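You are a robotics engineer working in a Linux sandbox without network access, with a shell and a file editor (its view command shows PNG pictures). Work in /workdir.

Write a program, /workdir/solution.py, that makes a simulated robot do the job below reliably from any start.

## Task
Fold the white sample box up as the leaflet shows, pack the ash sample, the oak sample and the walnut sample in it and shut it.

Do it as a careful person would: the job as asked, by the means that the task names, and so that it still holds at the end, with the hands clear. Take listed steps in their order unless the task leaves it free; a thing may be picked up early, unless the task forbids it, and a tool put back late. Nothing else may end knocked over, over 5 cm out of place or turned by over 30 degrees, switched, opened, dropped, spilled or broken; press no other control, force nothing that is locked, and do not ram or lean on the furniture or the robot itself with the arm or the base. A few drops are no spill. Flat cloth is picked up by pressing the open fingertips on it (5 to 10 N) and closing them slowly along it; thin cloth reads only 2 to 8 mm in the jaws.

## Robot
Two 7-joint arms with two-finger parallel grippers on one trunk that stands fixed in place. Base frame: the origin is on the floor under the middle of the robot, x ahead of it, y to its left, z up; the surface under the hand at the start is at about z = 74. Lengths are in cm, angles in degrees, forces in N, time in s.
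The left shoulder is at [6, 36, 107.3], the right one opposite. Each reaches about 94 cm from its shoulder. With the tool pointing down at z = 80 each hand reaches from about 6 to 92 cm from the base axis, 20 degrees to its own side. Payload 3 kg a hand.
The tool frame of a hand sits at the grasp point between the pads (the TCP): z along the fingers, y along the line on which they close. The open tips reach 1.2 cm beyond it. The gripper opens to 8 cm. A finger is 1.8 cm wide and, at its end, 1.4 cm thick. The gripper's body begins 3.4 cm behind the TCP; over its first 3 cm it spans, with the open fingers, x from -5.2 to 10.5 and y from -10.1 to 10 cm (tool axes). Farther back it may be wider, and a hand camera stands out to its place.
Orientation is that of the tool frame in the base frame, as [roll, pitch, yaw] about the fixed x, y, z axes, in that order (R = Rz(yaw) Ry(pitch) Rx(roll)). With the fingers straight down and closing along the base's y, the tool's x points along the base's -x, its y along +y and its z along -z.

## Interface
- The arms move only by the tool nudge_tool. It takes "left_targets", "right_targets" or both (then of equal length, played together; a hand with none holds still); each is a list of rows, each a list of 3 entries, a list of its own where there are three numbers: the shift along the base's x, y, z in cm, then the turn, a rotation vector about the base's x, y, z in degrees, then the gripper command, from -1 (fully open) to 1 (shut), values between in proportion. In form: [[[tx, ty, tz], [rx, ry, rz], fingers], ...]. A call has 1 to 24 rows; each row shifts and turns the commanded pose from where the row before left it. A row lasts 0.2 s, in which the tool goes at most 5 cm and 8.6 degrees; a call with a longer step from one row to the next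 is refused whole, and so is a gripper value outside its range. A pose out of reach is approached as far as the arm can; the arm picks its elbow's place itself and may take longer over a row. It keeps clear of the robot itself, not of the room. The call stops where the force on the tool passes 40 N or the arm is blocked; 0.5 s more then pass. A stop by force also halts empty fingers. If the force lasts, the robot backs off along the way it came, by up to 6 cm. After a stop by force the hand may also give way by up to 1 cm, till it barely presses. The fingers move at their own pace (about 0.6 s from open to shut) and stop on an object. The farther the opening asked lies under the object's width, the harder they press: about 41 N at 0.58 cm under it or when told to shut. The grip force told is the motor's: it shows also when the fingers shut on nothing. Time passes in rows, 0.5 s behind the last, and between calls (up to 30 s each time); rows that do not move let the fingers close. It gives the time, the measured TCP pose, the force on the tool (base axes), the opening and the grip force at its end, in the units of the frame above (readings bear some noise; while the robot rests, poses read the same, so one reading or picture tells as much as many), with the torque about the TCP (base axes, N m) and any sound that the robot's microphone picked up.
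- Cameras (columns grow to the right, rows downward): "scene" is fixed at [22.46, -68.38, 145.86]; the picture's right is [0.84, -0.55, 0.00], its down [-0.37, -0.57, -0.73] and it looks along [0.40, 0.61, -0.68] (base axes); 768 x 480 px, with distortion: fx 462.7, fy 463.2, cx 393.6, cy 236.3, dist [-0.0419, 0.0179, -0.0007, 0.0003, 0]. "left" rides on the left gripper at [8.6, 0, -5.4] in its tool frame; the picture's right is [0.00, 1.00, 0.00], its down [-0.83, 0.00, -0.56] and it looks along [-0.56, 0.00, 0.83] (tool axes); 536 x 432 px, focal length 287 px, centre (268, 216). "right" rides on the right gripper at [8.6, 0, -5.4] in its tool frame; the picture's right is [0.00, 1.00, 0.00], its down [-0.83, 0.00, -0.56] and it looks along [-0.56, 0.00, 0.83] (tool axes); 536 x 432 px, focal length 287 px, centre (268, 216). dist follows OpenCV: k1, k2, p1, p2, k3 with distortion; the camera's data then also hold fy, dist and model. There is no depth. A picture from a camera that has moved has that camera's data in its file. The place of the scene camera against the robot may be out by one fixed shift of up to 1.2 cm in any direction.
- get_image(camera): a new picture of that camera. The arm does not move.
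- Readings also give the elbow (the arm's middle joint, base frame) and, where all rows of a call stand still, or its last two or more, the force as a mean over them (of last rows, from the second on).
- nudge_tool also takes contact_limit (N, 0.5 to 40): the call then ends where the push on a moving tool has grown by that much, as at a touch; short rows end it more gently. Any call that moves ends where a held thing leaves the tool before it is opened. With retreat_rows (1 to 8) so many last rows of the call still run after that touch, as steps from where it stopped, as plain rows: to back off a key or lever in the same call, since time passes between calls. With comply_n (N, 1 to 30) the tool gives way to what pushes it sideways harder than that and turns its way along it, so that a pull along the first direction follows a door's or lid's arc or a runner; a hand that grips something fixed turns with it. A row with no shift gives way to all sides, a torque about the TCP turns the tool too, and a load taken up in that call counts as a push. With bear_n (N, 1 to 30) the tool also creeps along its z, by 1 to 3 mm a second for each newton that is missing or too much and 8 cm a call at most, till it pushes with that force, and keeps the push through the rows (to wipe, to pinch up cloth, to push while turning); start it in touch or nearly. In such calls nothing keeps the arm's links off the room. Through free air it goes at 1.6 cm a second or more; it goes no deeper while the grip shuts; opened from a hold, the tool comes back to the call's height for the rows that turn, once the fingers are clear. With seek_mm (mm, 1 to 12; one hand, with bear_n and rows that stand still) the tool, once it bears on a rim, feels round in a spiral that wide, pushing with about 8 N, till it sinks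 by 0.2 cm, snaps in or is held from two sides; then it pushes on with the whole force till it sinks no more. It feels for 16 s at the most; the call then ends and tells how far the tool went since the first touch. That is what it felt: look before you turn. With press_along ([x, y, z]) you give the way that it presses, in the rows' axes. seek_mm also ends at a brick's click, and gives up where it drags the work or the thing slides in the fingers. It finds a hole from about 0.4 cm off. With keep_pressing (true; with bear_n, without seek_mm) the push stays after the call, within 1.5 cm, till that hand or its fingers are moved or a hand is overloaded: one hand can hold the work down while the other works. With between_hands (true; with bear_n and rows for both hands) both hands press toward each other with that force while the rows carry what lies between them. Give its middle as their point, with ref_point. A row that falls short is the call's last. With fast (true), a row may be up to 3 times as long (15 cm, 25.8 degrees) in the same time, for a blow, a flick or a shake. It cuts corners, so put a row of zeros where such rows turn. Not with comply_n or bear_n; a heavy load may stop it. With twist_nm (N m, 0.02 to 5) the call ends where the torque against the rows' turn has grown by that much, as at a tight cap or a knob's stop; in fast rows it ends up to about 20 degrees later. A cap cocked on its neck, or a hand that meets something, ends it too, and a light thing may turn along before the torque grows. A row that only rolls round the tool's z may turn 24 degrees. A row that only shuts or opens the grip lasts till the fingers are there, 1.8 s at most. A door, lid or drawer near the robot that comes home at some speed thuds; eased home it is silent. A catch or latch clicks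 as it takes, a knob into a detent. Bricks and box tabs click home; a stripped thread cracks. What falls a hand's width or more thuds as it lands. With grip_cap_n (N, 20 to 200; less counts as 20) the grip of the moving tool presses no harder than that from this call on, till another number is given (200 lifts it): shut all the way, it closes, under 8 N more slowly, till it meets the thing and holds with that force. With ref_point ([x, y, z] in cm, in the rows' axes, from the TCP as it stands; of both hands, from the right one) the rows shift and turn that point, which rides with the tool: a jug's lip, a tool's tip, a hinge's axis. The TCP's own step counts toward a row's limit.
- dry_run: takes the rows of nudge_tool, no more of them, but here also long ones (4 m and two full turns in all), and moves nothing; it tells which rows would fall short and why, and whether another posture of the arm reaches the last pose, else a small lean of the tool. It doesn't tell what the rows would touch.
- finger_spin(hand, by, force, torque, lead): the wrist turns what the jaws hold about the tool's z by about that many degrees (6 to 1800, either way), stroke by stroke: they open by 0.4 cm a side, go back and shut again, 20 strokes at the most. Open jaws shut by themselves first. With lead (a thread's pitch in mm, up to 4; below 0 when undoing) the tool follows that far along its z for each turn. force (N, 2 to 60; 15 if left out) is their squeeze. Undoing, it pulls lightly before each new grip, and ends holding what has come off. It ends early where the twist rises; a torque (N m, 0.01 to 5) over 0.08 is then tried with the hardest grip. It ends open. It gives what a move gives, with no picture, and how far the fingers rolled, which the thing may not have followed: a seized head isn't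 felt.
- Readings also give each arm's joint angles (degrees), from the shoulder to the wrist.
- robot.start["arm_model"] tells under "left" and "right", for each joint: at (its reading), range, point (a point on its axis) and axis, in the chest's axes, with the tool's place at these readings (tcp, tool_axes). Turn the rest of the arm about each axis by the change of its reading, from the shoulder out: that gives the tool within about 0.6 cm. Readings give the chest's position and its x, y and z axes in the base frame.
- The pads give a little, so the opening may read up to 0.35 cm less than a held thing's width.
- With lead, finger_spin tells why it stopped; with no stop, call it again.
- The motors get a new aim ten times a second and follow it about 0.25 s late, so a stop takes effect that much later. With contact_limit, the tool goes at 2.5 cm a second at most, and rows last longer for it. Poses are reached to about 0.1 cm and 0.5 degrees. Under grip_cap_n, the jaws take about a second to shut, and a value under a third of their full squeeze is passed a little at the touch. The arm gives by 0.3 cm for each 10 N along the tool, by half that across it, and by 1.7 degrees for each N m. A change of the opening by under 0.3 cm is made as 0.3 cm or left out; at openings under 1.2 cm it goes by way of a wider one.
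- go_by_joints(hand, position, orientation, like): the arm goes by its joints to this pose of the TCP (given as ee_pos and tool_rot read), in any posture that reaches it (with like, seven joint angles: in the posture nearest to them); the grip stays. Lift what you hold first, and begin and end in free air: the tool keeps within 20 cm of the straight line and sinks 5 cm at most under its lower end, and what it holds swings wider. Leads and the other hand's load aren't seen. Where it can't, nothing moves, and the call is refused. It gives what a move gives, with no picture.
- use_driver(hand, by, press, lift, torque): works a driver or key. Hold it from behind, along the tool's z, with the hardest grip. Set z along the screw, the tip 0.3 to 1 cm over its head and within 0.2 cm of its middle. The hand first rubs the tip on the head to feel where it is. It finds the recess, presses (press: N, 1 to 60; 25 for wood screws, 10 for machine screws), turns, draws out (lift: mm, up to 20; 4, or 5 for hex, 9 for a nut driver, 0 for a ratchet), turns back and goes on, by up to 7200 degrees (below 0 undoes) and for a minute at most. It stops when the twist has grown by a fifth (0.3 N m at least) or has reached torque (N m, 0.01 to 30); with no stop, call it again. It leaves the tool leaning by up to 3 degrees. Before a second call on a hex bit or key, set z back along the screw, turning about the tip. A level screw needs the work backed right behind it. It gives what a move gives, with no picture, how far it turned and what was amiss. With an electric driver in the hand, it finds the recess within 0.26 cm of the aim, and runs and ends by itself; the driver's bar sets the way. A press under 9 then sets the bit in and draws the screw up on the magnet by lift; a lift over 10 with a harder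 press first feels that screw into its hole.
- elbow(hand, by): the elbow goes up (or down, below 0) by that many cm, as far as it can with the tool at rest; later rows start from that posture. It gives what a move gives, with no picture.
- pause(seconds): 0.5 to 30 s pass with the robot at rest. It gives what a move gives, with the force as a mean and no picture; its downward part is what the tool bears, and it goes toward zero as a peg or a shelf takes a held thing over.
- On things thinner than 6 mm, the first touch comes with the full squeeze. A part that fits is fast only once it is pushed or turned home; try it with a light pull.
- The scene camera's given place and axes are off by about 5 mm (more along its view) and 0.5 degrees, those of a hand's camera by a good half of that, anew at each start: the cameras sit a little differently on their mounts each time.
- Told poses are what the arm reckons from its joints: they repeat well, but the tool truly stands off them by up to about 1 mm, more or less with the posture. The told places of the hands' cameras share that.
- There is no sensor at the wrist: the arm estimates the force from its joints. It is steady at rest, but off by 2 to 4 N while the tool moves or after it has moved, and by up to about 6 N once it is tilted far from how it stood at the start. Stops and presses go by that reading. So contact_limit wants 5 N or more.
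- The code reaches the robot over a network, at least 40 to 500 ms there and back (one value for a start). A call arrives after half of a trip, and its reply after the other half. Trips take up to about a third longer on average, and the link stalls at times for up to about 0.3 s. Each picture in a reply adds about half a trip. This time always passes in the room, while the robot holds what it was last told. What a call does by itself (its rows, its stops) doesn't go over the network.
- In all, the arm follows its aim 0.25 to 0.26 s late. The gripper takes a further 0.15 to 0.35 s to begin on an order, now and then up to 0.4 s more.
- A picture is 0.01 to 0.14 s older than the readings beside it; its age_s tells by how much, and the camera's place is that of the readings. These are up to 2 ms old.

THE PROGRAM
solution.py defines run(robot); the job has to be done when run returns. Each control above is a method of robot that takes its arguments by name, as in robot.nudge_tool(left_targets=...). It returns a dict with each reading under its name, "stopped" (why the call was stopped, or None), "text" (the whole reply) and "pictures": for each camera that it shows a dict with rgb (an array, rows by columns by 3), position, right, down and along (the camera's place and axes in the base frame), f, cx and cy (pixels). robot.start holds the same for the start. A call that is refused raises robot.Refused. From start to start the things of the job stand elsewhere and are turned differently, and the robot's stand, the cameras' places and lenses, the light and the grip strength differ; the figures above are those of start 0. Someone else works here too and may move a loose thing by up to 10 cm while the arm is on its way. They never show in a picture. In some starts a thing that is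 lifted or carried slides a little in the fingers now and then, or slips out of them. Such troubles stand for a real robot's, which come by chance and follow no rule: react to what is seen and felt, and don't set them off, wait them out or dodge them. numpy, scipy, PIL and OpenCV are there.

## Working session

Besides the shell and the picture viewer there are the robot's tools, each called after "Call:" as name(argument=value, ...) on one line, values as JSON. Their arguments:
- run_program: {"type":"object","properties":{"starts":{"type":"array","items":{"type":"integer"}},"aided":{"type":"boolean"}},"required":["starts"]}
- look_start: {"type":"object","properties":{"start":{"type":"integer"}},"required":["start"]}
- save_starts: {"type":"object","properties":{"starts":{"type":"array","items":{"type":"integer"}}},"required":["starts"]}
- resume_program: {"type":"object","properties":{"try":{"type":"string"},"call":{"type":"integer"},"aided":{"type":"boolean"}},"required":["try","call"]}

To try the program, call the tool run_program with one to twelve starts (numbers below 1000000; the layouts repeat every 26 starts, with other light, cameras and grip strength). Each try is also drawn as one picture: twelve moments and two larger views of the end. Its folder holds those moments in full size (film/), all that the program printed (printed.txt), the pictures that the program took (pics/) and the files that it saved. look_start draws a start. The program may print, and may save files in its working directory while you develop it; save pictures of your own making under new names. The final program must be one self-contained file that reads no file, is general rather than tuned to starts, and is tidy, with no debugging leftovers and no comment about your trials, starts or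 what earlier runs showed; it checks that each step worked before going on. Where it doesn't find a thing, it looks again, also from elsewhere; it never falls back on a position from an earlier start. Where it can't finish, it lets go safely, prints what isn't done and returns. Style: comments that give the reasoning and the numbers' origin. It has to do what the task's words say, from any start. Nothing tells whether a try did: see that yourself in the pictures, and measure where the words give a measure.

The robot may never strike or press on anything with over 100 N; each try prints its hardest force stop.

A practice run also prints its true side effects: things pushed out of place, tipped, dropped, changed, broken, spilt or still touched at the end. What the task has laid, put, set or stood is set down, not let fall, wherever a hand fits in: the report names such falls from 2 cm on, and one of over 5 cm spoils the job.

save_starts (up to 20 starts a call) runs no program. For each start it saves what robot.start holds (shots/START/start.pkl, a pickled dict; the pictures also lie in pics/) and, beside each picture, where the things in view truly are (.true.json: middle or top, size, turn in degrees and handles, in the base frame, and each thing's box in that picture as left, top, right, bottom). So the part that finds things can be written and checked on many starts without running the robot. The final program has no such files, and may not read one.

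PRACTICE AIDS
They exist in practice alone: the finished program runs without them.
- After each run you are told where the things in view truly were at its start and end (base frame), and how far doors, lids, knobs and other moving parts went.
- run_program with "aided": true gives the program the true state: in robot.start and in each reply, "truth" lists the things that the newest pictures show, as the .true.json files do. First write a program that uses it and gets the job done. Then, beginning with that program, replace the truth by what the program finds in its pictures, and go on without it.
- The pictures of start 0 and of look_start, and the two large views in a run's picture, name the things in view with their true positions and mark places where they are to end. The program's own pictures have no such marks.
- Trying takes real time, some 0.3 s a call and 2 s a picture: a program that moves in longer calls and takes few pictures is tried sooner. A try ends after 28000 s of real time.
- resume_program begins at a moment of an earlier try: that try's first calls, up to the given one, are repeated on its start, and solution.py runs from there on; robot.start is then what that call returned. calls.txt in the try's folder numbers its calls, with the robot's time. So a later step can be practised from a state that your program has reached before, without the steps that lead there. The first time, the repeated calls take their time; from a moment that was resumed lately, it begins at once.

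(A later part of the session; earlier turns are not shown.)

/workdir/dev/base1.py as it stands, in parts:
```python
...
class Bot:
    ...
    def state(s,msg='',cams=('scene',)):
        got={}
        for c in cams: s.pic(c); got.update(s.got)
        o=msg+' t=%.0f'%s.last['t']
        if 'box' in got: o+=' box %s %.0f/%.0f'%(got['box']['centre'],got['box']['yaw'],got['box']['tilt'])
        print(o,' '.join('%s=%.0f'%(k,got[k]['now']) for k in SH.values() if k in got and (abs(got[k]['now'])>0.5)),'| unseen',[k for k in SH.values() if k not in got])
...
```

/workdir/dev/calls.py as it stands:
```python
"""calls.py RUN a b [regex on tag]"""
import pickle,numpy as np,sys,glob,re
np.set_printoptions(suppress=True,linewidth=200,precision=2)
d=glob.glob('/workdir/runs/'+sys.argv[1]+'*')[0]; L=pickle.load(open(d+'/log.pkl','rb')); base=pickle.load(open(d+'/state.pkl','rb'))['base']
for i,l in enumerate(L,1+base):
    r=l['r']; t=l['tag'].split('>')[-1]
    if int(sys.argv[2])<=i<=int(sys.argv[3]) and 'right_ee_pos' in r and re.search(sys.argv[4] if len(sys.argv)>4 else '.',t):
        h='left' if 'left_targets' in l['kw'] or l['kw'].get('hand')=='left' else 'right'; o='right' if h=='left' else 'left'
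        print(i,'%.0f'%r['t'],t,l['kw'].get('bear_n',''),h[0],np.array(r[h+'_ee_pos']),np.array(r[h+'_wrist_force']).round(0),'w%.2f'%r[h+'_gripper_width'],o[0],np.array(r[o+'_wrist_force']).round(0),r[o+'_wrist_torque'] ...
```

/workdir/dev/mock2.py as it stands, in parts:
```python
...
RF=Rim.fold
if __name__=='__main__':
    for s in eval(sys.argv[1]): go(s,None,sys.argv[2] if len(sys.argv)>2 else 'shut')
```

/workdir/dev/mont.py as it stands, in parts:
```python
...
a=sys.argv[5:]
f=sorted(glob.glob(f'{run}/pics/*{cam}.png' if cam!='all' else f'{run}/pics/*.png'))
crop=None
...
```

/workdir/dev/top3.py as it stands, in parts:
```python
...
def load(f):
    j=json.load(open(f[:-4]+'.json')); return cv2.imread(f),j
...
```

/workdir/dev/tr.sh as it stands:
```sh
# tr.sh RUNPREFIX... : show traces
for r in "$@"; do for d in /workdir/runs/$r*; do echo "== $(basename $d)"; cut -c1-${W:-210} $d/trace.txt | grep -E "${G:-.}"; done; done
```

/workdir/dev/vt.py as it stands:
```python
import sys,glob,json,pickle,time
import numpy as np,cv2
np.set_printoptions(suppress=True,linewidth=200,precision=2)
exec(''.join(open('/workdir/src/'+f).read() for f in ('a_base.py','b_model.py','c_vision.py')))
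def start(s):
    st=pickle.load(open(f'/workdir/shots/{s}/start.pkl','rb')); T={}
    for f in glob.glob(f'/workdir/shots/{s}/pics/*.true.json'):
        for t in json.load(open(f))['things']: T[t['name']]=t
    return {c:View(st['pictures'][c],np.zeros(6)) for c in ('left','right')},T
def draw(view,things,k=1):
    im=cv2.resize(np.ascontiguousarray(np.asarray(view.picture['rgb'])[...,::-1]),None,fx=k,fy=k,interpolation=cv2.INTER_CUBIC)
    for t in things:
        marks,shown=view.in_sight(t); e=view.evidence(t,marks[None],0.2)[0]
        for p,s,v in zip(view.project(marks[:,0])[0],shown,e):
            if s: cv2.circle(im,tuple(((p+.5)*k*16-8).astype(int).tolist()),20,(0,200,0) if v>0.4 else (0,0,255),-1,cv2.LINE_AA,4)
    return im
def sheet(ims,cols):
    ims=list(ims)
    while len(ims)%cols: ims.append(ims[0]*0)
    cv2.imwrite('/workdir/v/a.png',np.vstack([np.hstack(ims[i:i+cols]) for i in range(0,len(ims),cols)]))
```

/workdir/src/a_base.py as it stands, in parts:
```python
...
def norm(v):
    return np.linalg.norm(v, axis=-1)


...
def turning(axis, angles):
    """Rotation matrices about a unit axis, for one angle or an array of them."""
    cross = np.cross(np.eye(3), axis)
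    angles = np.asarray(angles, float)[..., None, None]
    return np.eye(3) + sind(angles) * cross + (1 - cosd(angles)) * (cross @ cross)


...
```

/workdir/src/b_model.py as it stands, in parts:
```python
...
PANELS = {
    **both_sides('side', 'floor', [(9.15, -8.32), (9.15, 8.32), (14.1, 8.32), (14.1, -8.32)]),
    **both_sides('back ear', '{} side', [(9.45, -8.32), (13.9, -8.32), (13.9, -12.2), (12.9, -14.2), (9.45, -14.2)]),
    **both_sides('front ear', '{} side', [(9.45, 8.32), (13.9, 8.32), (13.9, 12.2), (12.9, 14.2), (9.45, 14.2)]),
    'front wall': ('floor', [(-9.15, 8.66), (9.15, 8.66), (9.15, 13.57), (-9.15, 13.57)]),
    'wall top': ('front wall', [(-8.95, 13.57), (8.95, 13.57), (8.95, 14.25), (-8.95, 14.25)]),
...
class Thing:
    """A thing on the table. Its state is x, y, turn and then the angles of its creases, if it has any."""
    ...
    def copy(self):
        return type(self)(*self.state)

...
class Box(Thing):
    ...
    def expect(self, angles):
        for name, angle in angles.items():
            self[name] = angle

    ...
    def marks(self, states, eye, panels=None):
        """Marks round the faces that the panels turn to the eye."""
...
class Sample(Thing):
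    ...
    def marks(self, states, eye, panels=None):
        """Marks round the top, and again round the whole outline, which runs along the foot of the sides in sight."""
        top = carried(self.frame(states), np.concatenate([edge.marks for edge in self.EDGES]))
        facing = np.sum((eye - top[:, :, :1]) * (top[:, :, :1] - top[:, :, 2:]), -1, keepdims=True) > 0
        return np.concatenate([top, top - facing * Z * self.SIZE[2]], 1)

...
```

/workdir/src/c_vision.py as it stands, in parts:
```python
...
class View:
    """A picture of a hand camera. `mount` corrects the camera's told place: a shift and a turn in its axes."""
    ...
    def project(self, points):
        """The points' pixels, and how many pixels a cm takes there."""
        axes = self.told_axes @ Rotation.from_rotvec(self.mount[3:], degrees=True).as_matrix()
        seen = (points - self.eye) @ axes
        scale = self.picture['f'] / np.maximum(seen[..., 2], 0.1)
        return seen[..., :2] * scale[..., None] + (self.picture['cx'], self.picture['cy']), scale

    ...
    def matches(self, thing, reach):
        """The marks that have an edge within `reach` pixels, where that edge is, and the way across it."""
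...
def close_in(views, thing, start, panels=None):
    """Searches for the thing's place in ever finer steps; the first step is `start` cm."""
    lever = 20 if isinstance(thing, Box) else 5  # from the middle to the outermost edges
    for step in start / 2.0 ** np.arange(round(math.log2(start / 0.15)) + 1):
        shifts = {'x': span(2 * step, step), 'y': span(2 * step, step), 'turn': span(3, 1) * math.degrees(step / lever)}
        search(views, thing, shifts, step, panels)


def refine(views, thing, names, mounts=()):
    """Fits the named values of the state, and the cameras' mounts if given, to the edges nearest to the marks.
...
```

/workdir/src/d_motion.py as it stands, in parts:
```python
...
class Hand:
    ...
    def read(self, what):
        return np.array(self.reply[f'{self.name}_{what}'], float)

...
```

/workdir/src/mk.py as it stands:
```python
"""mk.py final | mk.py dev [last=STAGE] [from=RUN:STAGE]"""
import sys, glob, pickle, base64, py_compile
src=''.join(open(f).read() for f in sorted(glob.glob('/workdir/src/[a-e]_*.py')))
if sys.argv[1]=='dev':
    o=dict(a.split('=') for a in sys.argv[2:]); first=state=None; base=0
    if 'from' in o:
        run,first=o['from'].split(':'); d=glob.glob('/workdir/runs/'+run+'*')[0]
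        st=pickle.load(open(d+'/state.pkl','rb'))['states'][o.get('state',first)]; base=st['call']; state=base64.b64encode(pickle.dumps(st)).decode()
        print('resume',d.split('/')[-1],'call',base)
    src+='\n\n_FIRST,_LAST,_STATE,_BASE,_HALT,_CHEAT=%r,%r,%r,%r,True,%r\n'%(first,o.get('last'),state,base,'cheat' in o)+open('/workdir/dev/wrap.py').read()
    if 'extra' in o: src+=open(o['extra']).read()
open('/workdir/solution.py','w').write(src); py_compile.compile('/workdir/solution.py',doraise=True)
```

```bash
cd /workdir && python3 src/mk.py dev cheat=1
```

```text
(no output)
```

Call:
run_program(starts=[1,18], aided=true)

```text
start 1: the program ran to its end; ended at 436 s after 282 calls; force stops 1, the hardest at 40 N; side effects: none; picture: runs/043_start1/film.png
truly, at the start (base frame, cm): white sample box middle [66.2, -1.2, 74.1], turned 133.0 degrees; ash sample middle [46.1, 34.1, 74.8], turned -84.0 degrees; white sample box inside top [66.1, -1.3, 74.3], turned 133.0 degrees; oak sample middle [53.5, 22.4, 74.8], turned -17.0 degrees; walnut sample middle [83.2, 24.0, 74.8], turned 80.0 degrees; white sample box right lid wing middle [42.9, -8.4, 74.1], turned to 0.0 degrees (shut 90.0, open 0.0); white sample box right back ear middle [50.2, -0.2, 74.1], turned to 0.0 degrees (shut 90.0, open 0.0); white sample box lid middle [50.3, -16.0, 74.1], turned to 0.0 degrees (shut 90.0, open 0.0); white sample box back wall middle [58.1, -8.8, 74.1], turned to -0.0 degrees (shut 90.0, open 0.0); white sample box lid flap middle [42.9, -22.9, 74.1], turned to 0.0 degrees (shut 90.0, open 0.0); white sample box right side middle [58.3, 7.3, 74.1], turned to 0.0 degrees (shut 90.0, open 0.0); white sample box left lid wing middle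 [57.3, -24.0, 74.1], turned to 0.0 degrees (shut 90.0, open 0.0); white sample box right front ear middle [66.6, 14.9, 74.1], turned to -0.0 degrees (shut 90.0, open 0.0); white sample box left back ear middle [66.0, -17.3, 74.1], turned to 0.0 degrees (shut 90.0, open 0.0); white sample box left side middle [74.2, -9.7, 74.1], turned to 0.0 degrees (shut 90.0, open 0.0); white sample box front wall middle [74.4, 6.4, 74.1], turned to -0.0 degrees (shut 90.0, open 0.0)
truly, at the end (base frame, cm): white sample box middle [54.4, -3.5, 74.2], turned 178.0 degrees; ash sample middle [46.1, 34.1, 74.8], turned -84.0 degrees; white sample box inside top [54.4, -3.6, 74.3], turned 178.0 degrees; oak sample middle [56.4, 22.9, 74.8], turned 0.0 degrees; walnut sample middle [68.6, 25.5, 74.8], turned 90.0 degrees; white sample box lid flap middle [53.5, -35.3, 74.2], turned to 0.0 degrees (shut 90.0, open 0.0); white sample box right lid wing middle [43.2, -25.2, 74.2], turned to -0.0 degrees (shut 90.0, open 0.0); white sample box lid middle [53.8, -25.2, 74.2], turned to 0.0 degrees (shut 90.0, open 0.0); white sample box left lid wing middle [64.4, -25.8, 74.2], turned to 0.0 degrees (shut 90.0, open 0.0); white sample box back wall middle [54.1, -14.6, 74.2], turned to 0.0 degrees (shut 90.0, open 0.0); white sample box right back ear middle [42.5, -14.2, 74.2], turned to 0.0 degrees (shut 90.0, open 0.0); white sample box inner wall middle [54.9, 13.2, 74.2], turned to 0.0 degrees (shut 90.0, open 0.0); white sample box wall top middle [54.8, 10.5, 74.2], turned to -0.0 degrees (shut 90.0, open 0.0); white sample box left back ear middle [65.7, -14.9, 74.2], turned to 0.0 degrees (shut 90.0, open 0.0); white sample box right front ear middle [43.1, 8.1, 74.2], turned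 to 0.0 degrees (shut 90.0, open 0.0); white sample box front wall middle [54.7, 7.7, 74.2], turned to 0.0 degrees (shut 90.0, open 0.0)
truly, parts that move: white sample box right lid wing turns from 90 (shut) to 0 (open) degrees: 0 at the start, 0 to 0 on the way, -0 at the end; white sample box right back ear turns from 90 (shut) to 0 (open) degrees: 0 at the start, 0 to 0 on the way, 0 at the end; white sample box lid turns from 90 (shut) to 0 (open) degrees: 0 at the start, 0 to 0 on the way, 0 at the end; white sample box back wall turns from 90 (shut) to 0 (open) degrees: -0 at the start, -0 to -0 on the way, 0 at the end; white sample box lid flap turns from 90 (shut) to 0 (open) degrees: 0 at the start, 0 to 0 on the way, 0 at the end; white sample box right side turns from 90 (shut) to 0 (open) degrees: 0 at the start, 0 to 0 on the way, -0 at the end; white sample box left lid wing turns from 90 (shut) to 0 (open) degrees: 0 at the start, 0 to 0 on the way, 0 at the end; white sample box right front ear turns from 90 (shut) to 0 (open) degrees: -0 at the start, -0 to -0 on the way, 0 at the end
Gave up at: moving the blank within reach. Not done: place blank, calibrate, fold sides, fold ears, fold front, fold lid rims, raise back, pack, shut

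start 18: the program ran to its end; ended at 736 s after 365 calls; force stops 0; side effects: none; picture: runs/043_start18/film.png
truly, at the start (base frame, cm): white sample box middle [70.2, -5.5, 74.1], turned -163.0 degrees; ash sample middle [62.6, 22.2, 74.8], turned 89.0 degrees; white sample box inside top [70.3, -5.6, 74.3], turned -163.0 degrees; oak sample middle [70.3, 26.2, 74.8], turned -90.0 degrees; walnut sample middle [92.1, 29.4, 74.8], turned -119.0 degrees; white sample box right side middle [59.1, -8.9, 74.1], turned to 0.0 degrees (shut 90.0, open 0.0); white sample box inner wall middle [65.3, 10.5, 74.1], turned to -0.0 degrees (shut 90.0, open 0.0); white sample box right front ear middle [55.8, 1.8, 74.1], turned to -0.0 degrees (shut 90.0, open 0.0); white sample box wall top middle [66.1, 7.8, 74.1], turned to -0.0 degrees (shut 90.0, open 0.0); white sample box right back ear middle [62.4, -19.5, 74.1], turned to 0.0 degrees (shut 90.0, open 0.0); white sample box front wall middle [66.9, 5.2, 74.1], turned to -0.0 degrees (shut 90.0, open 0.0); white sample box back wall middle [73.5, -16.1, 74.1], turned to -0.0 degrees (shut 90.0, open 0.0); white sample box right lid wing middle [66.6, -29.7, 74.1], turned to 0.0 degrees (shut 90.0, open 0.0); white sample box left front ear middle [77.9, 8.7, 74.1], turned to -0.0 degrees (shut 90.0, open 0.0)
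truly, at the end (base frame, cm): white sample box middle [64.8, -0.4, 74.2], turned -179.0 degrees; ash sample middle [60.0, 29.2, 74.8], turned 90.0 degrees; white sample box inside top [64.8, -0.6, 74.3], turned -179.0 degrees; oak sample middle [67.9, 29.2, 74.8], turned -90.0 degrees; walnut sample middle [92.1, 29.4, 74.8], turned -119.0 degrees; white sample box right lid wing middle [54.5, -22.6, 74.2], turned to 0.2 degrees (shut 90.0, open 0.0); white sample box lid flap middle [65.3, -32.3, 74.2], turned to 0.1 degrees (shut 90.0, open 0.0); white sample box lid middle [65.1, -22.2, 74.1], turned to 1.0 degrees (shut 90.0, open 0.0); white sample box right front ear middle [54.9, 10.7, 76.5], turned to -0.6 degrees (shut 90.0, open 0.0); white sample box right back ear middle [57.8, -9.1, 77.3], turned to 84.6 degrees (shut 90.0, open 0.0); white sample box inner wall middle [64.6, 16.2, 74.2], turned to 0.1 degrees (shut 90.0, open 0.0); white sample box wall top middle [64.6, 13.5, 74.2], turned to -0.2 degrees (shut 90.0, open 0.0); white sample box back wall middle [65.0, -11.6, 74.2], turned to -1.2 degrees (shut 90.0, open 0.0); white sample box front wall middle [64.6, 10.7, 74.2], turned to 0.8 degrees (shut 90.0, open 0.0); white sample box left lid wing middle [75.7, -22.3, 74.2], turned to 0.2 degrees (shut 90.0, open 0.0); white sample box right side middle [55.0, -0.6, 76.6], turned to 75.7 degrees (shut 90.0, open 0.0)
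truly, parts that move: white sample box right side turns from 90 (shut) to 0 (open) degrees: 0 at the start, -0.1 to 139.4 on the way, 75.7 at the end; white sample box inner wall turns from 90 (shut) to 0 (open) degrees: -0 at the start, -0 to 0.2 on the way, 0.1 at the end; white sample box right front ear turns from 90 (shut) to 0 (open) degrees: -0 at the start, -6.7 to -0 on the way, -0.6 at the end; white sample box wall top turns from 90 (shut) to 0 (open) degrees: -0 at the start, -0.2 to -0 on the way, -0.2 at the end; white sample box right back ear turns from 90 (shut) to 0 (open) degrees: 0 at the start, -7 to 146.8 on the way, 84.6 at the end; white sample box front wall turns from 90 (shut) to 0 (open) degrees: -0 at the start, -0 to 0.9 on the way, 0.8 at the end; white sample box back wall turns from 90 (shut) to 0 (open) degrees: -0 at the start, -1.4 to -0 on the way, -1.2 at the end; white sample box right lid wing turns from 90 (shut) to 0 (open) degrees: 0 at the start, 0 to 0.2 on the way, 0.2 at the end
Gave up at: folding the far front ear. Not done: fold ears, fold front, fold lid rims, raise back, pack, shut
```

```bash
cd /workdir; W=200 sh dev/tr.sh 043_start1/ | awk '/place_blank/{f=1} f' | head -24;  W=200 sh dev/tr.sh 043_start18 | awk '/place_blank/{f=1} f' | head -44
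```

```text
[63 109s] ## place_blank
[68 114s] fit ok ag 0.88 [70.2 -6.  17.1] err [-0.05 -0.55 -0.43]  cpu 0.1
[81 149s] fit ok ag 0.88 [67.7 -7.2  1.3] err [ 0.04 -0.53 -0.19]  cpu 0.2
[93 172s] fit ok ag 0.87 [67.7 -0.9  0.8] err [ 0.01 -0.61 -0.16]  cpu 0.1
[105 197s] fit ok ag 0.88 [67.7 -0.9  0.8] err [-0.01 -0.57 -0.14]  cpu 0.2
[117 220s] fit ok ag 0.87 [67.5 -0.9  0.7] err [-0.05 -0.6  -0.31]  cpu 0.1
[129 250s] fit ok ag 0.88 [65.1 -1.   3.7] err [-0.   -0.59 -0.21]  cpu 0.2
[141 276s] fit ok ag 0.87 [64.5 -1.   0.7] err [ 0.04 -0.57 -0.07]  cpu 0.1
[141 276s] ## calibrate
[159 305s] box [64.3 -0.4  2.2] [64.5 -0.4  0.8] mounts [-0.86  0.18  0.25 -0.01  0.43 -1.03] [-0.14  0.18  0.07  0.2   1.15 -1.09]
[159 305s] ## fold_sides
[171 329s] fit ok ag 0.94 [64.6 -0.1  2.1] err [0.08 0.31 1.28] FS=-1/0(1.00)  cpu 0.3
[203 389s] fit ok ag 0.88 [64.5 -0.6  1.1] err [0.06 0.04 1.25] FS=30/32(1.00)  cpu 0.4
[219 422s] fit ok ag 0.50 [64.8 -0.1  2.3] err [0.05 0.38 1.33] NS=31/30(0.42)  cpu 0.4
[231 441s] fit ok ag 0.50 [64.8 -0.1  2.3] err [-0.02  0.31  1.34] FS=30/31(0.46)  cpu 0.4
[245 480s] fit ok ag 0.42 [64.7 -0.4  1.9] err [0.02 0.06 1.21] FS=83/82(0.39)  cpu 0.5
[259 519s] fit ok ag 0.35 [64.9 -0.4  2.5] err [0.05 0.1  1.33] NS=82/83(0.25)  cpu 0.4
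[259 519s] ## fold_ears
[272 552s] fit ok ag 0.41 [64.9 -0.5  1.7] err [0.18 0.02 0.86] FS=78/76(0.47) FBE=59/89(0.26)  cpu 0.5
[285 584s] fit ok ag 0.36 [64.9 -0.4  1.9] err [0.07 0.07 1.31] NS=122/76(0.00) NBE=-2/85(0.40)  cpu 0.4
[298 607s] fit ok ag 0.39 [64.5 -0.3  2.2] err [-0.29  0.17  1.41] FS=76/76(0.39) FFE=-1/-1(0.67)  cpu 0.5
[308 625s] fit ok ag 0.38 [64.6 -0.3  2.2] err [-0.25  0.2   1.41] FS=69/70(0.40) FFE=1/0(0.63)  cpu 0.4
[318 644s] fit ok ag 0.38 [64.5 -0.3  2.3] err [-0.27  0.22  1.5 ] FS=67/68(0.41) FFE=-0/-0(0.67)  cpu 0.5
[328 663s] fit ok ag 0.39 [64.6 -0.3  2.3] err [-0.24  0.12  1.5 ] FS=66/66(0.41) FFE=-1/-1(0.67)  cpu 0.5
[338 683s] fit ok ag 0.39 [64.6 -0.3  2.2] err [-0.22  0.11  1.21] FS=66/66(0.41) FFE=-1/-1(0.67)  cpu 0.4
[348 702s] fit ok ag 0.36 [64.6 -0.6  2.4] err [-0.19 -0.16  1.42] FS=67/66(0.41) FFE=-1/-1(0.53)  cpu 0.5
[358 720s] fit ok ag 0.39 [64.6 -0.3  2.3] err [-0.25  0.13  1.35] FS=66/66(0.40) FFE=-1/-1(0.67)  cpu 0.5
[365 736s] ## endcut: /workdir/runs/043_start1/calls.txt/trace.txt: Not a directory
cut: /workdir/runs/043_start1/film/trace.txt: No such file or directory
cut: /workdir/runs/043_start1/film.png/trace.txt: Not a directory
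cut: /workdir/runs/043_start1/log.pkl/trace.txt: Not a directory
cut: /workdir/runs/043_start1/pics/trace.txt: No such file or directory
cut: /workdir/runs/043_start1/printed.txt/trace.txt: Not a directory
cut: /workdir/runs/043_start1/solution.py/trace.txt: Not a directory
cut: /workdir/runs/043_start1/state.pkl/trace.txt: Not a directory
cut: /workdir/runs/043_start1/trace.txt/trace.txt: Not a directory
```

```bash
cd /workdir && sed -i 's#/workdir/runs/$r\*; do#/workdir/runs/$r $(ls -d /workdir/runs/${r}_* 2>/dev/null); do [ -d $d ] || continue;#' dev/tr.sh; sed -i "s#glob.glob('/workdir/runs/'+sys.argv\[1\]+'\*')\[0\]#sorted(glob.glob('/workdir/runs/'+sys.argv[1]+'*'))[0]#" dev/calls.py; sed -i "s#glob.glob('/workdir/runs/'+run+'\*')\[0\]#sorted(glob.glob('/workdir/runs/'+run+'*'))[0]#" src/mk.py; W=200 sh dev/tr.sh 043_start1 | awk '/place_blank/{f=1} f' | head -24; python3 dev/calls.py 043_start18 94 117 'feel|push_blank|go:' | cut -c1-120;  python3 dev/calls.py 043_start18 285 308 | cut -c1-120
```

```text
[60 92s] ## place_blank
[65 96s] fit ok ag 0.90 [ 66.1  -1.6 -47.3] err [-0.07 -0.41 -0.26]  cpu 0.2
[77 113s] fit ok ag 0.90 [ 66.2  -1.6 -47.1] err [-0.15 -0.37 -0.05]  cpu 0.1
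[90 136s] fit ok ag 0.90 [ 69.2  -5.5 -26.1] err [-0.18 -0.39 -0.09]  cpu 0.2
[103 164s] fit ok ag 0.92 [ 56.3  -1.3 -13.7] err [-0.21 -0.4  -0.26]  cpu 0.2
[120 195s] fit ok ag 0.93 [52.9 -1.  -5.3] err [-0.23 -0.33 -0.13]  cpu 0.1
[132 212s] fit ok ag 0.91 [53.5 -1.1 -4.4] err [-0.24 -0.36 -0.1 ]  cpu 0.1
[144 230s] fit ok ag 0.93 [53.5 -1.1 -4.5] err [-0.23 -0.36 -0.11]  cpu 0.1
[156 248s] fit ok ag 0.92 [53.5 -1.1 -4.5] err [-0.21 -0.36 -0.13]  cpu 0.1
[173 275s] fit ok ag 0.94 [52.7 -3.7  1.9] err [-0.17 -0.32 -0.18]  cpu 0.1
[185 292s] fit ok ag 0.92 [52.8 -3.7  1.9] err [-0.14 -0.31 -0.17]  cpu 0.2
[197 310s] fit ok ag 0.93 [52.8 -3.7  1.9] err [-0.13 -0.33 -0.15]  cpu 0.1
[209 326s] fit ok ag 0.93 [52.8 -3.7  1.9] err [-0.15 -0.32 -0.19]  cpu 0.1
[226 354s] fit ok ag 0.92 [53.  -3.8  1.4] err [-0.19 -0.36 -0.21]  cpu 0.2
[243 380s] fit ok ag 0.92 [54.2 -3.8 -1.8] err [-0.16 -0.3  -0.22]  cpu 0.1
[255 397s] fit ok ag 0.94 [54.2 -3.8 -1.8] err [-0.17 -0.28 -0.19]  cpu 0.1
[267 414s] fit ok ag 0.93 [54.3 -3.8 -1.8] err [-0.14 -0.27 -0.2 ]  cpu 0.2
[279 431s] fit ok ag 0.93 [54.2 -3.8 -1.8] err [-0.18 -0.32 -0.22]  cpu 0.2
[282 436s] ## end
95 179 go:624  r [84.32 -7.19 85.24] [ 1.  1. -0.] w1.25 l [ 3. -0.  0.] 0.08 
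96 183 go:626  r [84.29 -7.16 76.54] [0. 0. 2.] w1.25 l [ 3. -0.  0.] 0.07 
97 186 feel_down:585  r [84.33 -7.16 75.35] [ 0. -0.  5.] w1.25 l [ 2. -0.  0.] 0.07 
98 187 push_blank:1037  r [84.33 -7.16 75.35] [ 0. -0.  5.] w1.25 l [ 2. -0.  0.] 0.08 
99 188 push_blank:1038  r [83.67 -7.14 75.36] [-0. -0.  5.] w1.25 l [ 2. -0.  0.] 0.08 STOP
100 189 push_blank:1041  r [84.33 -7.15 75.47] [ 0. -0.  1.] w1.25 l [ 2. -0. -0.] 0.0 
103 197 go:624  r [ 58.8   -7.27 106.04] [ 1. -0.  1.] w1.25 l [0. 0. 0.] -0.06 
107 203 go:624  r [ 84.27 -10.72  84.97] [-0. -0.  0.] w1.25 l [ 1.  0. -0.] 0.05 
108 207 go:626  r [ 84.32 -10.65  76.43] [2. 0. 2.] w1.25 l [ 0.  1. -0.] 0.12 
109 209 feel_down:585  r [ 84.31 -10.66  75.31] [-1. -1.  7.] w1.25 l [ 1.  1. -0.] 0.12 
110 210 push_blank:1037  r [ 84.31 -10.66  75.31] [-1. -1.  7.] w1.25 l [ 1.  1. -0.] 0.12 
111 212 push_blank:1038  r [ 83.3  -10.72  75.33] [-0.  1.  1.] w1.25 l [ 0.  0. -0.] -0.01 STOP
112 213 push_blank:1041  r [ 83.93 -10.79  75.64] [0. 1. 1.] w1.25 l [ 0.  0. -0.] -0.01 
115 220 go:624  r [ 58.82  -7.89 106.02] [ 1. -0.  2.] w1.25 l [ 0.  0. -1.] 0.09 
286 587 wait:588  r [ 72.25 -12.21  94.23] [-1. -0. -1.] w7.97 l [-0.  0. 20.] 0.22 
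287 589 swing:611  r [ 65.52 -23.66  87.01] [1. 2. 1.] w7.97 l [-1.  1. 20.] 0.25 
288 590 go:624  r [ 65.51 -19.58  84.96] [2. 0. 1.] w7.97 l [ 0. -1. 20.] 0.23 
289 594 go:626  r [ 65.44 -19.53  76.78] [1. 1. 1.] w7.97 l [-0. -0. 20.] 0.23 
290 597 feel_down:585  r [ 65.55 -19.63  75.65] [1. 1. 1.] w7.97 l [-0. -0. 20.] 0.23 STOP
291 599 hold:1066 20 r [ 65.56 -19.62  75.6 ] [-5. -1. 20.] w8.00 l [ 3. -1. 20.] 0.23 
292 602 rise:600  l [64.24 16.71 93.19] [ 0.  1. -1.] w8.00 r [-5. -1. 19.] 0.18 
293 603 swing:611  l [57.46 15.38 96.21] [ 3. -0.  0.] w8.00 r [-5. -1. 21.] 0.24 
294 604 go:624  l [57.47 11.23 94.18] [-0.  1. -1.] w8.00 r [-5. -1. 20.] 0.18 
296 607 look:822  l [71.48 11.74 94.19] [ 0. -0. -1.] w8.00 r [-3. -1. 21.] 0.19 
299 609 wait:588  r [ 65.6 -19.6  75.6] [-2. -1. 20.] w8.00 l [ 0. -0. -1.] 0.08 
300 612 swing:611  l [76.02 16.69 86.99] [ 0. -0. -1.] w8.00 r [-2. -1. 20.] 0.19 
301 614 go:624  l [75.93 12.59 84.99] [ 1.  2. -0.] w0.00 r [-2. -1. 20.] 0.18 
302 617 go:626  l [76.34 12.63 79.56] [ 2. -0.  2.] w0.00 r [-2. -1. 20.] 0.2 STOP
303 619 rise:600  l [76.31 12.69 94.06] [ 2.  0. -1.] w0.00 r [-3. -2. 20.] 0.19 
304 622 go:624  l [70.91 11.85 94.21] [ 2.  0. -1.] w7.97 r [-1. -1. 20.] 0.19 
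306 625 look:822  l [56.99 11.25 94.22] [ 1. -0. -1.] w7.97 r [-2. -1. 20.] 0.18 
```

```bash
cd /workdir && python3 dev/calls.py 043_start1 66 280 'feel|push_blank:1038' | cut -c1-100; G='!' sh dev/tr.sh 043_start1
```

```text
69 106 feel_down:585  r [36.37 -6.9  74.77] [-0. -1.  2.] w1.25 l [ 1. -0. -1.] -0.09 
71 108 push_blank:1038  r [37.03 -7.94 74.83] [-5. -4.  4.] w1.25 l [ 1.  0. -1.] -0.1 STOP
81 122 feel_down:585  r [39.74 -3.92 75.23] [ 2. -1.  3.] w1.25 l [-1.  0.  0.] -0.09 STOP
83 129 push_blank:1038  r [ 45.5  -15.42  75.31] [-0. -1.  1.] w1.25 l [-1.  1.  1.] -0.09 
84 130 push_blank:1038  r [ 46.84 -17.19  75.32] [-1.  1.  1.] w1.25 l [-1.  1.  1.] -0.09 
94 147 feel_down:585  r [ 83.81 -15.02  75.4 ] [ 1. -0.  1.] w1.25 l [ 1. -1. -2.] -0.12 STOP
96 154 push_blank:1038  r [73.8  -7.45 75.4 ] [-0. -2.  2.] w1.25 l [ 1. -1. -2.] -0.12 
97 155 push_blank:1038  r [71.46 -6.05 75.39] [ 1.  0. -0.] w1.25 l [ 1. -1. -2.] -0.14 
109 179 feel_down:585  l [71.29 13.06 75.19] [-1. -0.  0.] w1.31 r [ 0. -2.  1.] 0.07 STOP
111 183 push_blank:1038  l [64.74 16.06 75.23] [ 1.  1. -1.] w1.31 r [ 1. -1.  1.] 0.08 
124 204 feel_down:585  r [34.81 -9.42 74.75] [ 0. -1.  2.] w1.25 l [0. 1. 0.] 0.02 
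126 207 push_blank:1038  r [37.05 -9.9  74.81] [-3. -1.  2.] w1.25 l [0. 2. 0.] 0.03 STOP
136 222 feel_down:585  r [35.64 -6.68 74.82] [ 0. -1.  3.] w1.25 l [-2. -1.  0.] 0.0 
138 224 push_blank:1038  r [37.01 -6.76 74.83] [-2. -2.  1.] w1.25 l [-3.  0.  1.] -0.04 STOP
148 239 feel_down:585  r [35.8  -1.7  74.74] [-0. -2.  2.] w1.25 l [2. 2. 0.] -0.08 
150 242 push_blank:1038  r [36.95 -1.74 74.81] [-2. -3.  2.] w1.25 l [ 1.  2. -0.] -0.07 STOP
162 260 feel_down:585  l [42.95 17.51 75.25] [-1.  1. -0.] w1.31 r [ 1. -3.  2.] 0.25 STOP
164 265 push_blank:1038  l [39.99 12.72 75.23] [-0.  1. -1.] w1.31 r [ 1. -3.  2.] 0.25 
177 284 feel_down:585  r [ 35.81 -11.29  74.75] [ 1. -2.  3.] w1.25 l [0. 1. 1.] -0.04 
179 287 push_blank:1038  r [ 37.08 -11.24  74.82] [-3. -3.  1.] w1.25 l [-0.  0.  1.] -0.01 STOP
189 301 feel_down:585  r [35.41 -6.38 74.78] [ 2. -4.  1.] w1.25 l [-1.  2. -0.] -0.18 
191 304 push_blank:1038  r [37.01 -6.24 74.78] [-2. -3.  2.] w1.25 l [-1.  2. -0.] -0.15 STOP
201 319 feel_down:585  r [ 36.07 -14.32  74.8 ] [-0. -1.  2.] w1.25 l [0. 0. 0.] -0.15 
203 321 push_blank:1038  r [ 37.19 -14.23  74.82] [-2.  0.  0.] w1.25 l [ 1. -0.  0.] -0.13 STOP
215 340 feel_down:585  l [34.96  1.73 74.86] [ 1. -1. -0.] w1.31 r [-0. -1.  1.] 0.11 
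217 342 push_blank:1038  l [36.85  2.08 74.82] [-3. -0. -2.] w1.28 r [-0. -2.  0.] 0.1 STOP
232 367 feel_down:585  l [40.67 13.41 75.2 ] [-1.  2.  3.] w1.31 r [-2. -0.  2.] 0.17 STOP
234 370 push_blank:1038  l [44.48 14.27 75.22] [-1. -2. -1.] w1.31 r [-2. -0.  2.] 0.17 
247 389 feel_down:585  r [ 36.71 -13.2   74.83] [ 0. -1.  2.] w1.25 l [ 1. -0.  1.] -0.05 
249 392 push_blank:1038  r [ 37.16 -13.2   74.84] [-2. -3.  1.] w1.25 l [ 1. -1.  1.] -0.03 STOP
259 406 feel_down:585  r [ 36.7  -10.15  74.87] [-1. -1.  1.] w1.25 l [ 1. -3.  1.] -0.13 
261 408 push_blank:1038  r [ 37.09 -10.23  74.86] [-2. -1.  1.] w1.25 l [-0. -2.  1.] -0.12 STOP
271 423 feel_down:585  r [36.79 -5.24 74.74] [-1. -2.  2.] w1.25 l [-0.  0. -1.] -0.05 
273 425 push_blank:1038  r [37.01 -5.23 74.86] [-2. -1.  3.] w1.25 l [-0.  0. -1.] -0.04 STOP
== 043_start1
```

```bash
cd /workdir && cat > dev/fits.py <<'EOF'
"""exec-able: fits(run) -> recorded fits with their pictures"""
exec(open('/workdir/dev/vt.py').read())
def pic(d,call):
    f=glob.glob(f'{d}/pics/{call:03d}_*.png')[0]; j=json.load(open(f[:-4]+'.json')); j={k:np.array(v) if isinstance(v,list) else v for k,v in j.items()}
    j['rgb']=cv2.imread(f)[...,::-1]; j['hand']=f.split('_')[-1][:-4]; return j
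def fits(*runs):
    o=[]
    for d in sorted(d for run in runs for d in glob.glob('/workdir/runs/'+run+'*')):
        S=pickle.load(open(d+'/state.pkl','rb'))
        files=sorted((f for f in glob.glob(d+'/pics/*.json') if 'true' not in f),key=lambda f:int(f.split('/')[-1].split('_')[0])); pos=np.array([json.load(open(f))['position'] for f in files])
        last={}
        for f in S['fits']:
            f['views']=[]
            for q in f.get('pics') or [f['pic']]:
                c=np.flatnonzero(norm(pos-q['position'])<0.02); n=[int(files[i].split('/')[-1].split('_')[0]) for i in c]; n=min(n,key=lambda k:abs(k-f['call']))
                p=pic(d,n); p.update(q); f['views'].append(View(p,f['mount'].copy()))
            f['run']=d.split('/')[-1]
            last.update({k:t['now'] for k,t in f['truth'].items() if k in PANELS})
            if f['true_box'] is not None: f['true']=Box(*f['true_box']); f['true'].state[3:]=f['after'][3:]; f['true'].expect(last)
            o.append(f)
    return o
EOF
python3 - <<'EOF'
exec(open('/workdir/dev/fits.py').read())
for s in range(26):
    st=pickle.load(open(f'shots/{s}/start.pkl','rb'))
    print(s,[ (round(st['pictures'][c]['f'],1),st['pictures'][c]['cx'],'dist' in st['pictures'][c]) for c in ('left','right')],end='; ')
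print({k:v for k,v in st['pictures']['left'].items() if k!='rgb'})
import os
print(sorted(os.listdir('runs/043_start18/pics'))[-200:][::2][30:60])
EOF
```

```text
0 [(287.3, 268.0, False), (287.3, 268.0, False)]; 1 [(287.3, 268.0, False), (287.3, 268.0, False)]; 2 [(287.3, 268.0, False), (287.3, 268.0, False)]; 3 [(287.3, 268.0, False), (287.3, 268.0, False)]; 4 [(287.3, 268.0, False), (287.3, 268.0, False)]; 5 [(287.3, 268.0, False), (287.3, 268.0, False)]; 6 [(287.3, 268.0, False), (287.3, 268.0, False)]; 7 [(287.3, 268.0, False), (287.3, 268.0, False)]; 8 [(287.3, 268.0, False), (287.3, 268.0, False)]; 9 [(287.3, 268.0, False), (287.3, 268.0, False)]; 10 [(287.3, 268.0, False), (287.3, 268.0, False)]; 11 [(287.3, 268.0, False), (287.3, 268.0, False)]; 12 [(287.3, 268.0, False), (287.3, 268.0, False)]; 13 [(287.3, 268.0, False), (287.3, 268.0, False)]; 14 [(287.3, 268.0, False), (287.3, 268.0, False)]; 15 [(287.3, 268.0, False), (287.3, 268.0, False)]; 16 [(287.3, 268.0, False), (287.3, 268.0, False)]; 17 [(287.3, 268.0, False), (287.3, 268.0, False)]; 18 [(287.3, 268.0, False), (287.3, 268.0, False)]; 19 [(287.3, 268.0, False), (287.3, 268.0, False)]; 20 [(287.3, 268.0, False), (287.3, 268.0, False)]; 21 [(287.3, 268.0, False), (287.3, 268.0, False)]; 22 [(287.3, 268.0, False), (287.3, 268.0, False)]; 23 [(287.3, 268.0, False), (287.3, 268.0, False)]; 24 [(287.3, 268.0, False), (287.3, 268.0, False)]; 25 [(287.3, 268.0, False), (287.3, 268.0, False)]; {'position': array([ 41.29,  16.62, 106.71]), 'right': array([ 0.,  1., -0.]), 'down': array([ 0.83, -0.  ,  0.56]), 'along': array([ 0.56, -0.  , -0.83]), 'f': 287.3, 'cx': 268.0, 'cy': 216.0, 'age_s': 0.022}
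['177_right.json', '185_left.json', '188_left.json', '202_right.json', '204_right.json', '205_scene.json', '236_right.json', '239_right.json', '240_scene.json', '254_right.json', '256_right.json', '257_scene.json', '266_right.json', '268_right.json', '269_scene.json', '281_right.json', '283_right.json', '284_scene.json', '296_right.json', '298_right.json', '299_scene.json', '310_right.json', '312_right.json', '313_scene.json', '324_right.json', '326_right.json', '327_scene.json', '337_left.json', '339_left.json', '340_scene.json']
```

```bash
cd /workdir && cat runs/043_start18/pics/177_right.json; echo; cat start0/pics/000_left.json; python3 - <<'EOF'
import pickle,numpy as np
L=pickle.load(open('/workdir/runs/043_start18/log.pkl','rb')); S=pickle.load(open('/workdir/runs/043_start18/state.pkl','rb'))
i=[i for i,l in enumerate(L) if l['call']=='get_image'][20]
print(L[i]['r'].keys(), L[i]['r']['text'][:600]); print(L[i-1]['r']['right_tool_rot'],L[i-1]['r']['right_ee_pos']); print(S['fits'][8]['pics'])
EOF
```

```text
{"position": [64.92, -34.53, 102.65], "right": [-0.9998, -0.0176, -0.0047], "down": [-0.0171, 0.8306, 0.5567], "along": [-0.006, 0.5566, -0.8307], "f": 287.3, "cx": 268.0, "cy": 216.0, "age_s": 0.104}
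{"position": [47.04, 25.34, 105.84], "right": [0.0015, 1.0, -0.0009], "down": [0.8273, -0.0008, 0.5617], "along": [0.5617, -0.0015, -0.8273], "f": 287.3, "cx": 268.0, "cy": 216.0, "age_s": 0.041}dict_keys(['stopped', 'text', 'taken', 'truth']) taken
[-179.9, -0.1, -180.0] [58.82, -7.89, 106.02]
[{'position': array([ 72.28, -20.39,  99.56]), 'right': array([-0.9993, -0.0369, -0.0024]), 'down': array([-0.0318,  0.8279,  0.56  ]), 'along': array([-0.0186,  0.5596, -0.8285]), 'f': 287.3, 'cx': 268.0, 'cy': 216.0, 'age_s': 0.109}, {'position': array([ 58.35, -20.8 ,  99.63]), 'right': array([-0.9993, -0.0378, -0.0022]), 'down': array([-0.0325,  0.8276,  0.5605]), 'along': array([-0.0193,  0.5602, -0.8282]), 'f': 287.3, 'cx': 268.0, 'cy': 216.0, 'age_s': 0.101}]
```

```bash
cd /workdir && cat > dev/cal.py <<'EOF'
exec(open('/workdir/dev/fits.py').read())
import math
_PIV = {'left side': (9.15, 0), 'right side': (-9.15, 0), 'front wall': (0, 8.66), 'back wall': (0, -8.66)}
def calviews(run):
    d='/workdir/runs/'+run; L=pickle.load(open(d+'/log.pkl','rb')); S=pickle.load(open(d+'/state.pkl','rb'))
    files=sorted((int(f.split('/')[-1].split('_')[0]),f) for f in glob.glob(d+'/pics/*.png'))[3:]
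    gi=[l for l in L if l['call']=='get_image']; assert len(gi)==len(files),(len(gi),len(files))
    M={'left':np.zeros(6),'right':np.zeros(6)}; V=[];T={}
    for l,(n,f) in zip(gi,files):
        if 'calibrate' in l['tag']:
            p=pic(d,n); V.append(View(p,M[p['hand']])); T.update({t['name'].replace('white sample box','').strip():t for t in l['r']['truth']})
    return V[-4:],M,T,S
if __name__=='__main__':
  for run in sys.argv[1:]:
    V,M,T,S=calviews(run)
    print(run,T['']['centre'],T['']['yaw'])
    # truth pose from all pivots
    b0=Box(0,0,0); P=[];Q=[]
    for k,t in T.items():
        n=k.replace('left','far').replace('right','near').replace('lid wing','wing').replace('lid flap','flap')
        if n in PANELS: P.append(Box.EDGES[n][0].middle[:2]); Q.append(t['pivot'][:2]); 
    P=np.array(P);Q=np.array(Q); H=(P-P.mean(0)).T@(Q-Q.mean(0)); th=math.degrees(math.atan2(H[0,1]-H[1,0],H[0,0]+H[1,1])); c=Q.mean(0)-turning(Z,th)[:2,:2]@P.mean(0)
    print(' truth',c,th,'resid',np.abs((Q-c)@turning(Z,th)[:2,:2]-P).max(0))
    for v in V:
        b=Box(*c,th); close_in([v],b,0.6); refine([v],b,Thing.NAMES); print('  single',v.picture['hand'],v.picture['position'],b.state[:3]-(*c,th))
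    b=Box(*c,th); close_in(V,b,0.6)
    for _ in range(2): refine(V,b,Thing.NAMES,[M['left'],M['right']])
    print(' joint',b.state[:3]-(*c,th),M['left'],M['right'])
    for m in M.values(): m[:]=0
    b=Box(*c,th)
    for _ in range(2): refine(V,b,[],[M['left'],M['right']])
    print(' fixed',M['left'],M['right'])
    ims=[]
    for v in V:
        good,found,across=v.matches(b,3); marks=b.marks(b.state[None],v.eye)[0]; px,sc=v.project(marks[good,0]); r=np.sum((found-px)*across,1)
        print('   res px mean %.2f rms %.2f'%(r.mean(),r.std()),len(r))
        im=cv2.resize(np.ascontiguousarray(v.picture['rgb'][:300,:,::-1]),None,fx=1.5,fy=1.5)
        for p,a,e in zip(px,across,r): cv2.line(im,tuple((p*1.5).astype(int).tolist()),tuple(((p+a*e*12)*1.5).astype(int).tolist()),(0,0,255),1)
        ims.append(im)
    sheet(ims,2)
EOF
python3 dev/cal.py 041_start0 043_start18
```

```text
041_start0 [59.2, -3.5, 74.2] 180.0
 truth [59.22 -3.46] -0.4914716026695933 resid [0.06 0.11]
  single right [ 41.43 -15.23 110.61] [ 0.11 -0.06 -0.39]
  single right [ 58.89 -37.04 102.64] [ 0.35  0.21 -0.45]
  single left [ 41.51  -3.01 110.56] [-0.05  0.7   0.07]
  single left [ 59.42  17.26 102.62] [0.18 0.2  0.01]
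 joint [-0.17  0.21  0.59] [-0.32  0.05  0.24  0.36 -0.11 -0.63] [-0.05  0.3  -0.08  0.45  0.55 -0.85]
 fixed [ 0.47  0.31  0.38  0.54 -1.06 -0.35] [ 0.45 -0.22 -0.18 -0.24 -0.3  -0.41]
   res px mean -0.11 rms 0.68 201
   res px mean 0.29 rms 0.57 115
   res px mean -0.06 rms 1.12 204
   res px mean -0.08 rms 0.92 117
043_start18 [64.5, -0.4, 74.2] -179.0
 truth [64.53 -0.4 ] 0.9169239814249954 resid [0.05 0.08]
  single right [ 47.08 -13.15 110.54] [-0.   -0.6  -0.17]
  single right [ 64.92 -34.53 102.65] [ 0.72 -0.06 -0.31]
  single left [ 46.62  -1.22 110.53] [-0.53  0.7   0.12]
  single left [ 64.06  19.53 102.66] [0.33 0.28 0.21]
 joint [-0.28  0.01  1.27] [-0.86  0.18  0.25 -0.01  0.43 -1.03] [-0.14  0.18  0.07  0.2   1.15 -1.09]
 fixed [ 0.24  0.43  0.41  0.07 -0.87 -0.19] [ 0.47  0.17  0.05  0.19  0.23 -0.11]
   res px mean -0.03 rms 0.60 196
   res px mean 0.15 rms 0.35 114
   res px mean -0.11 rms 0.84 196
   res px mean 0.53 rms 1.02 127
```

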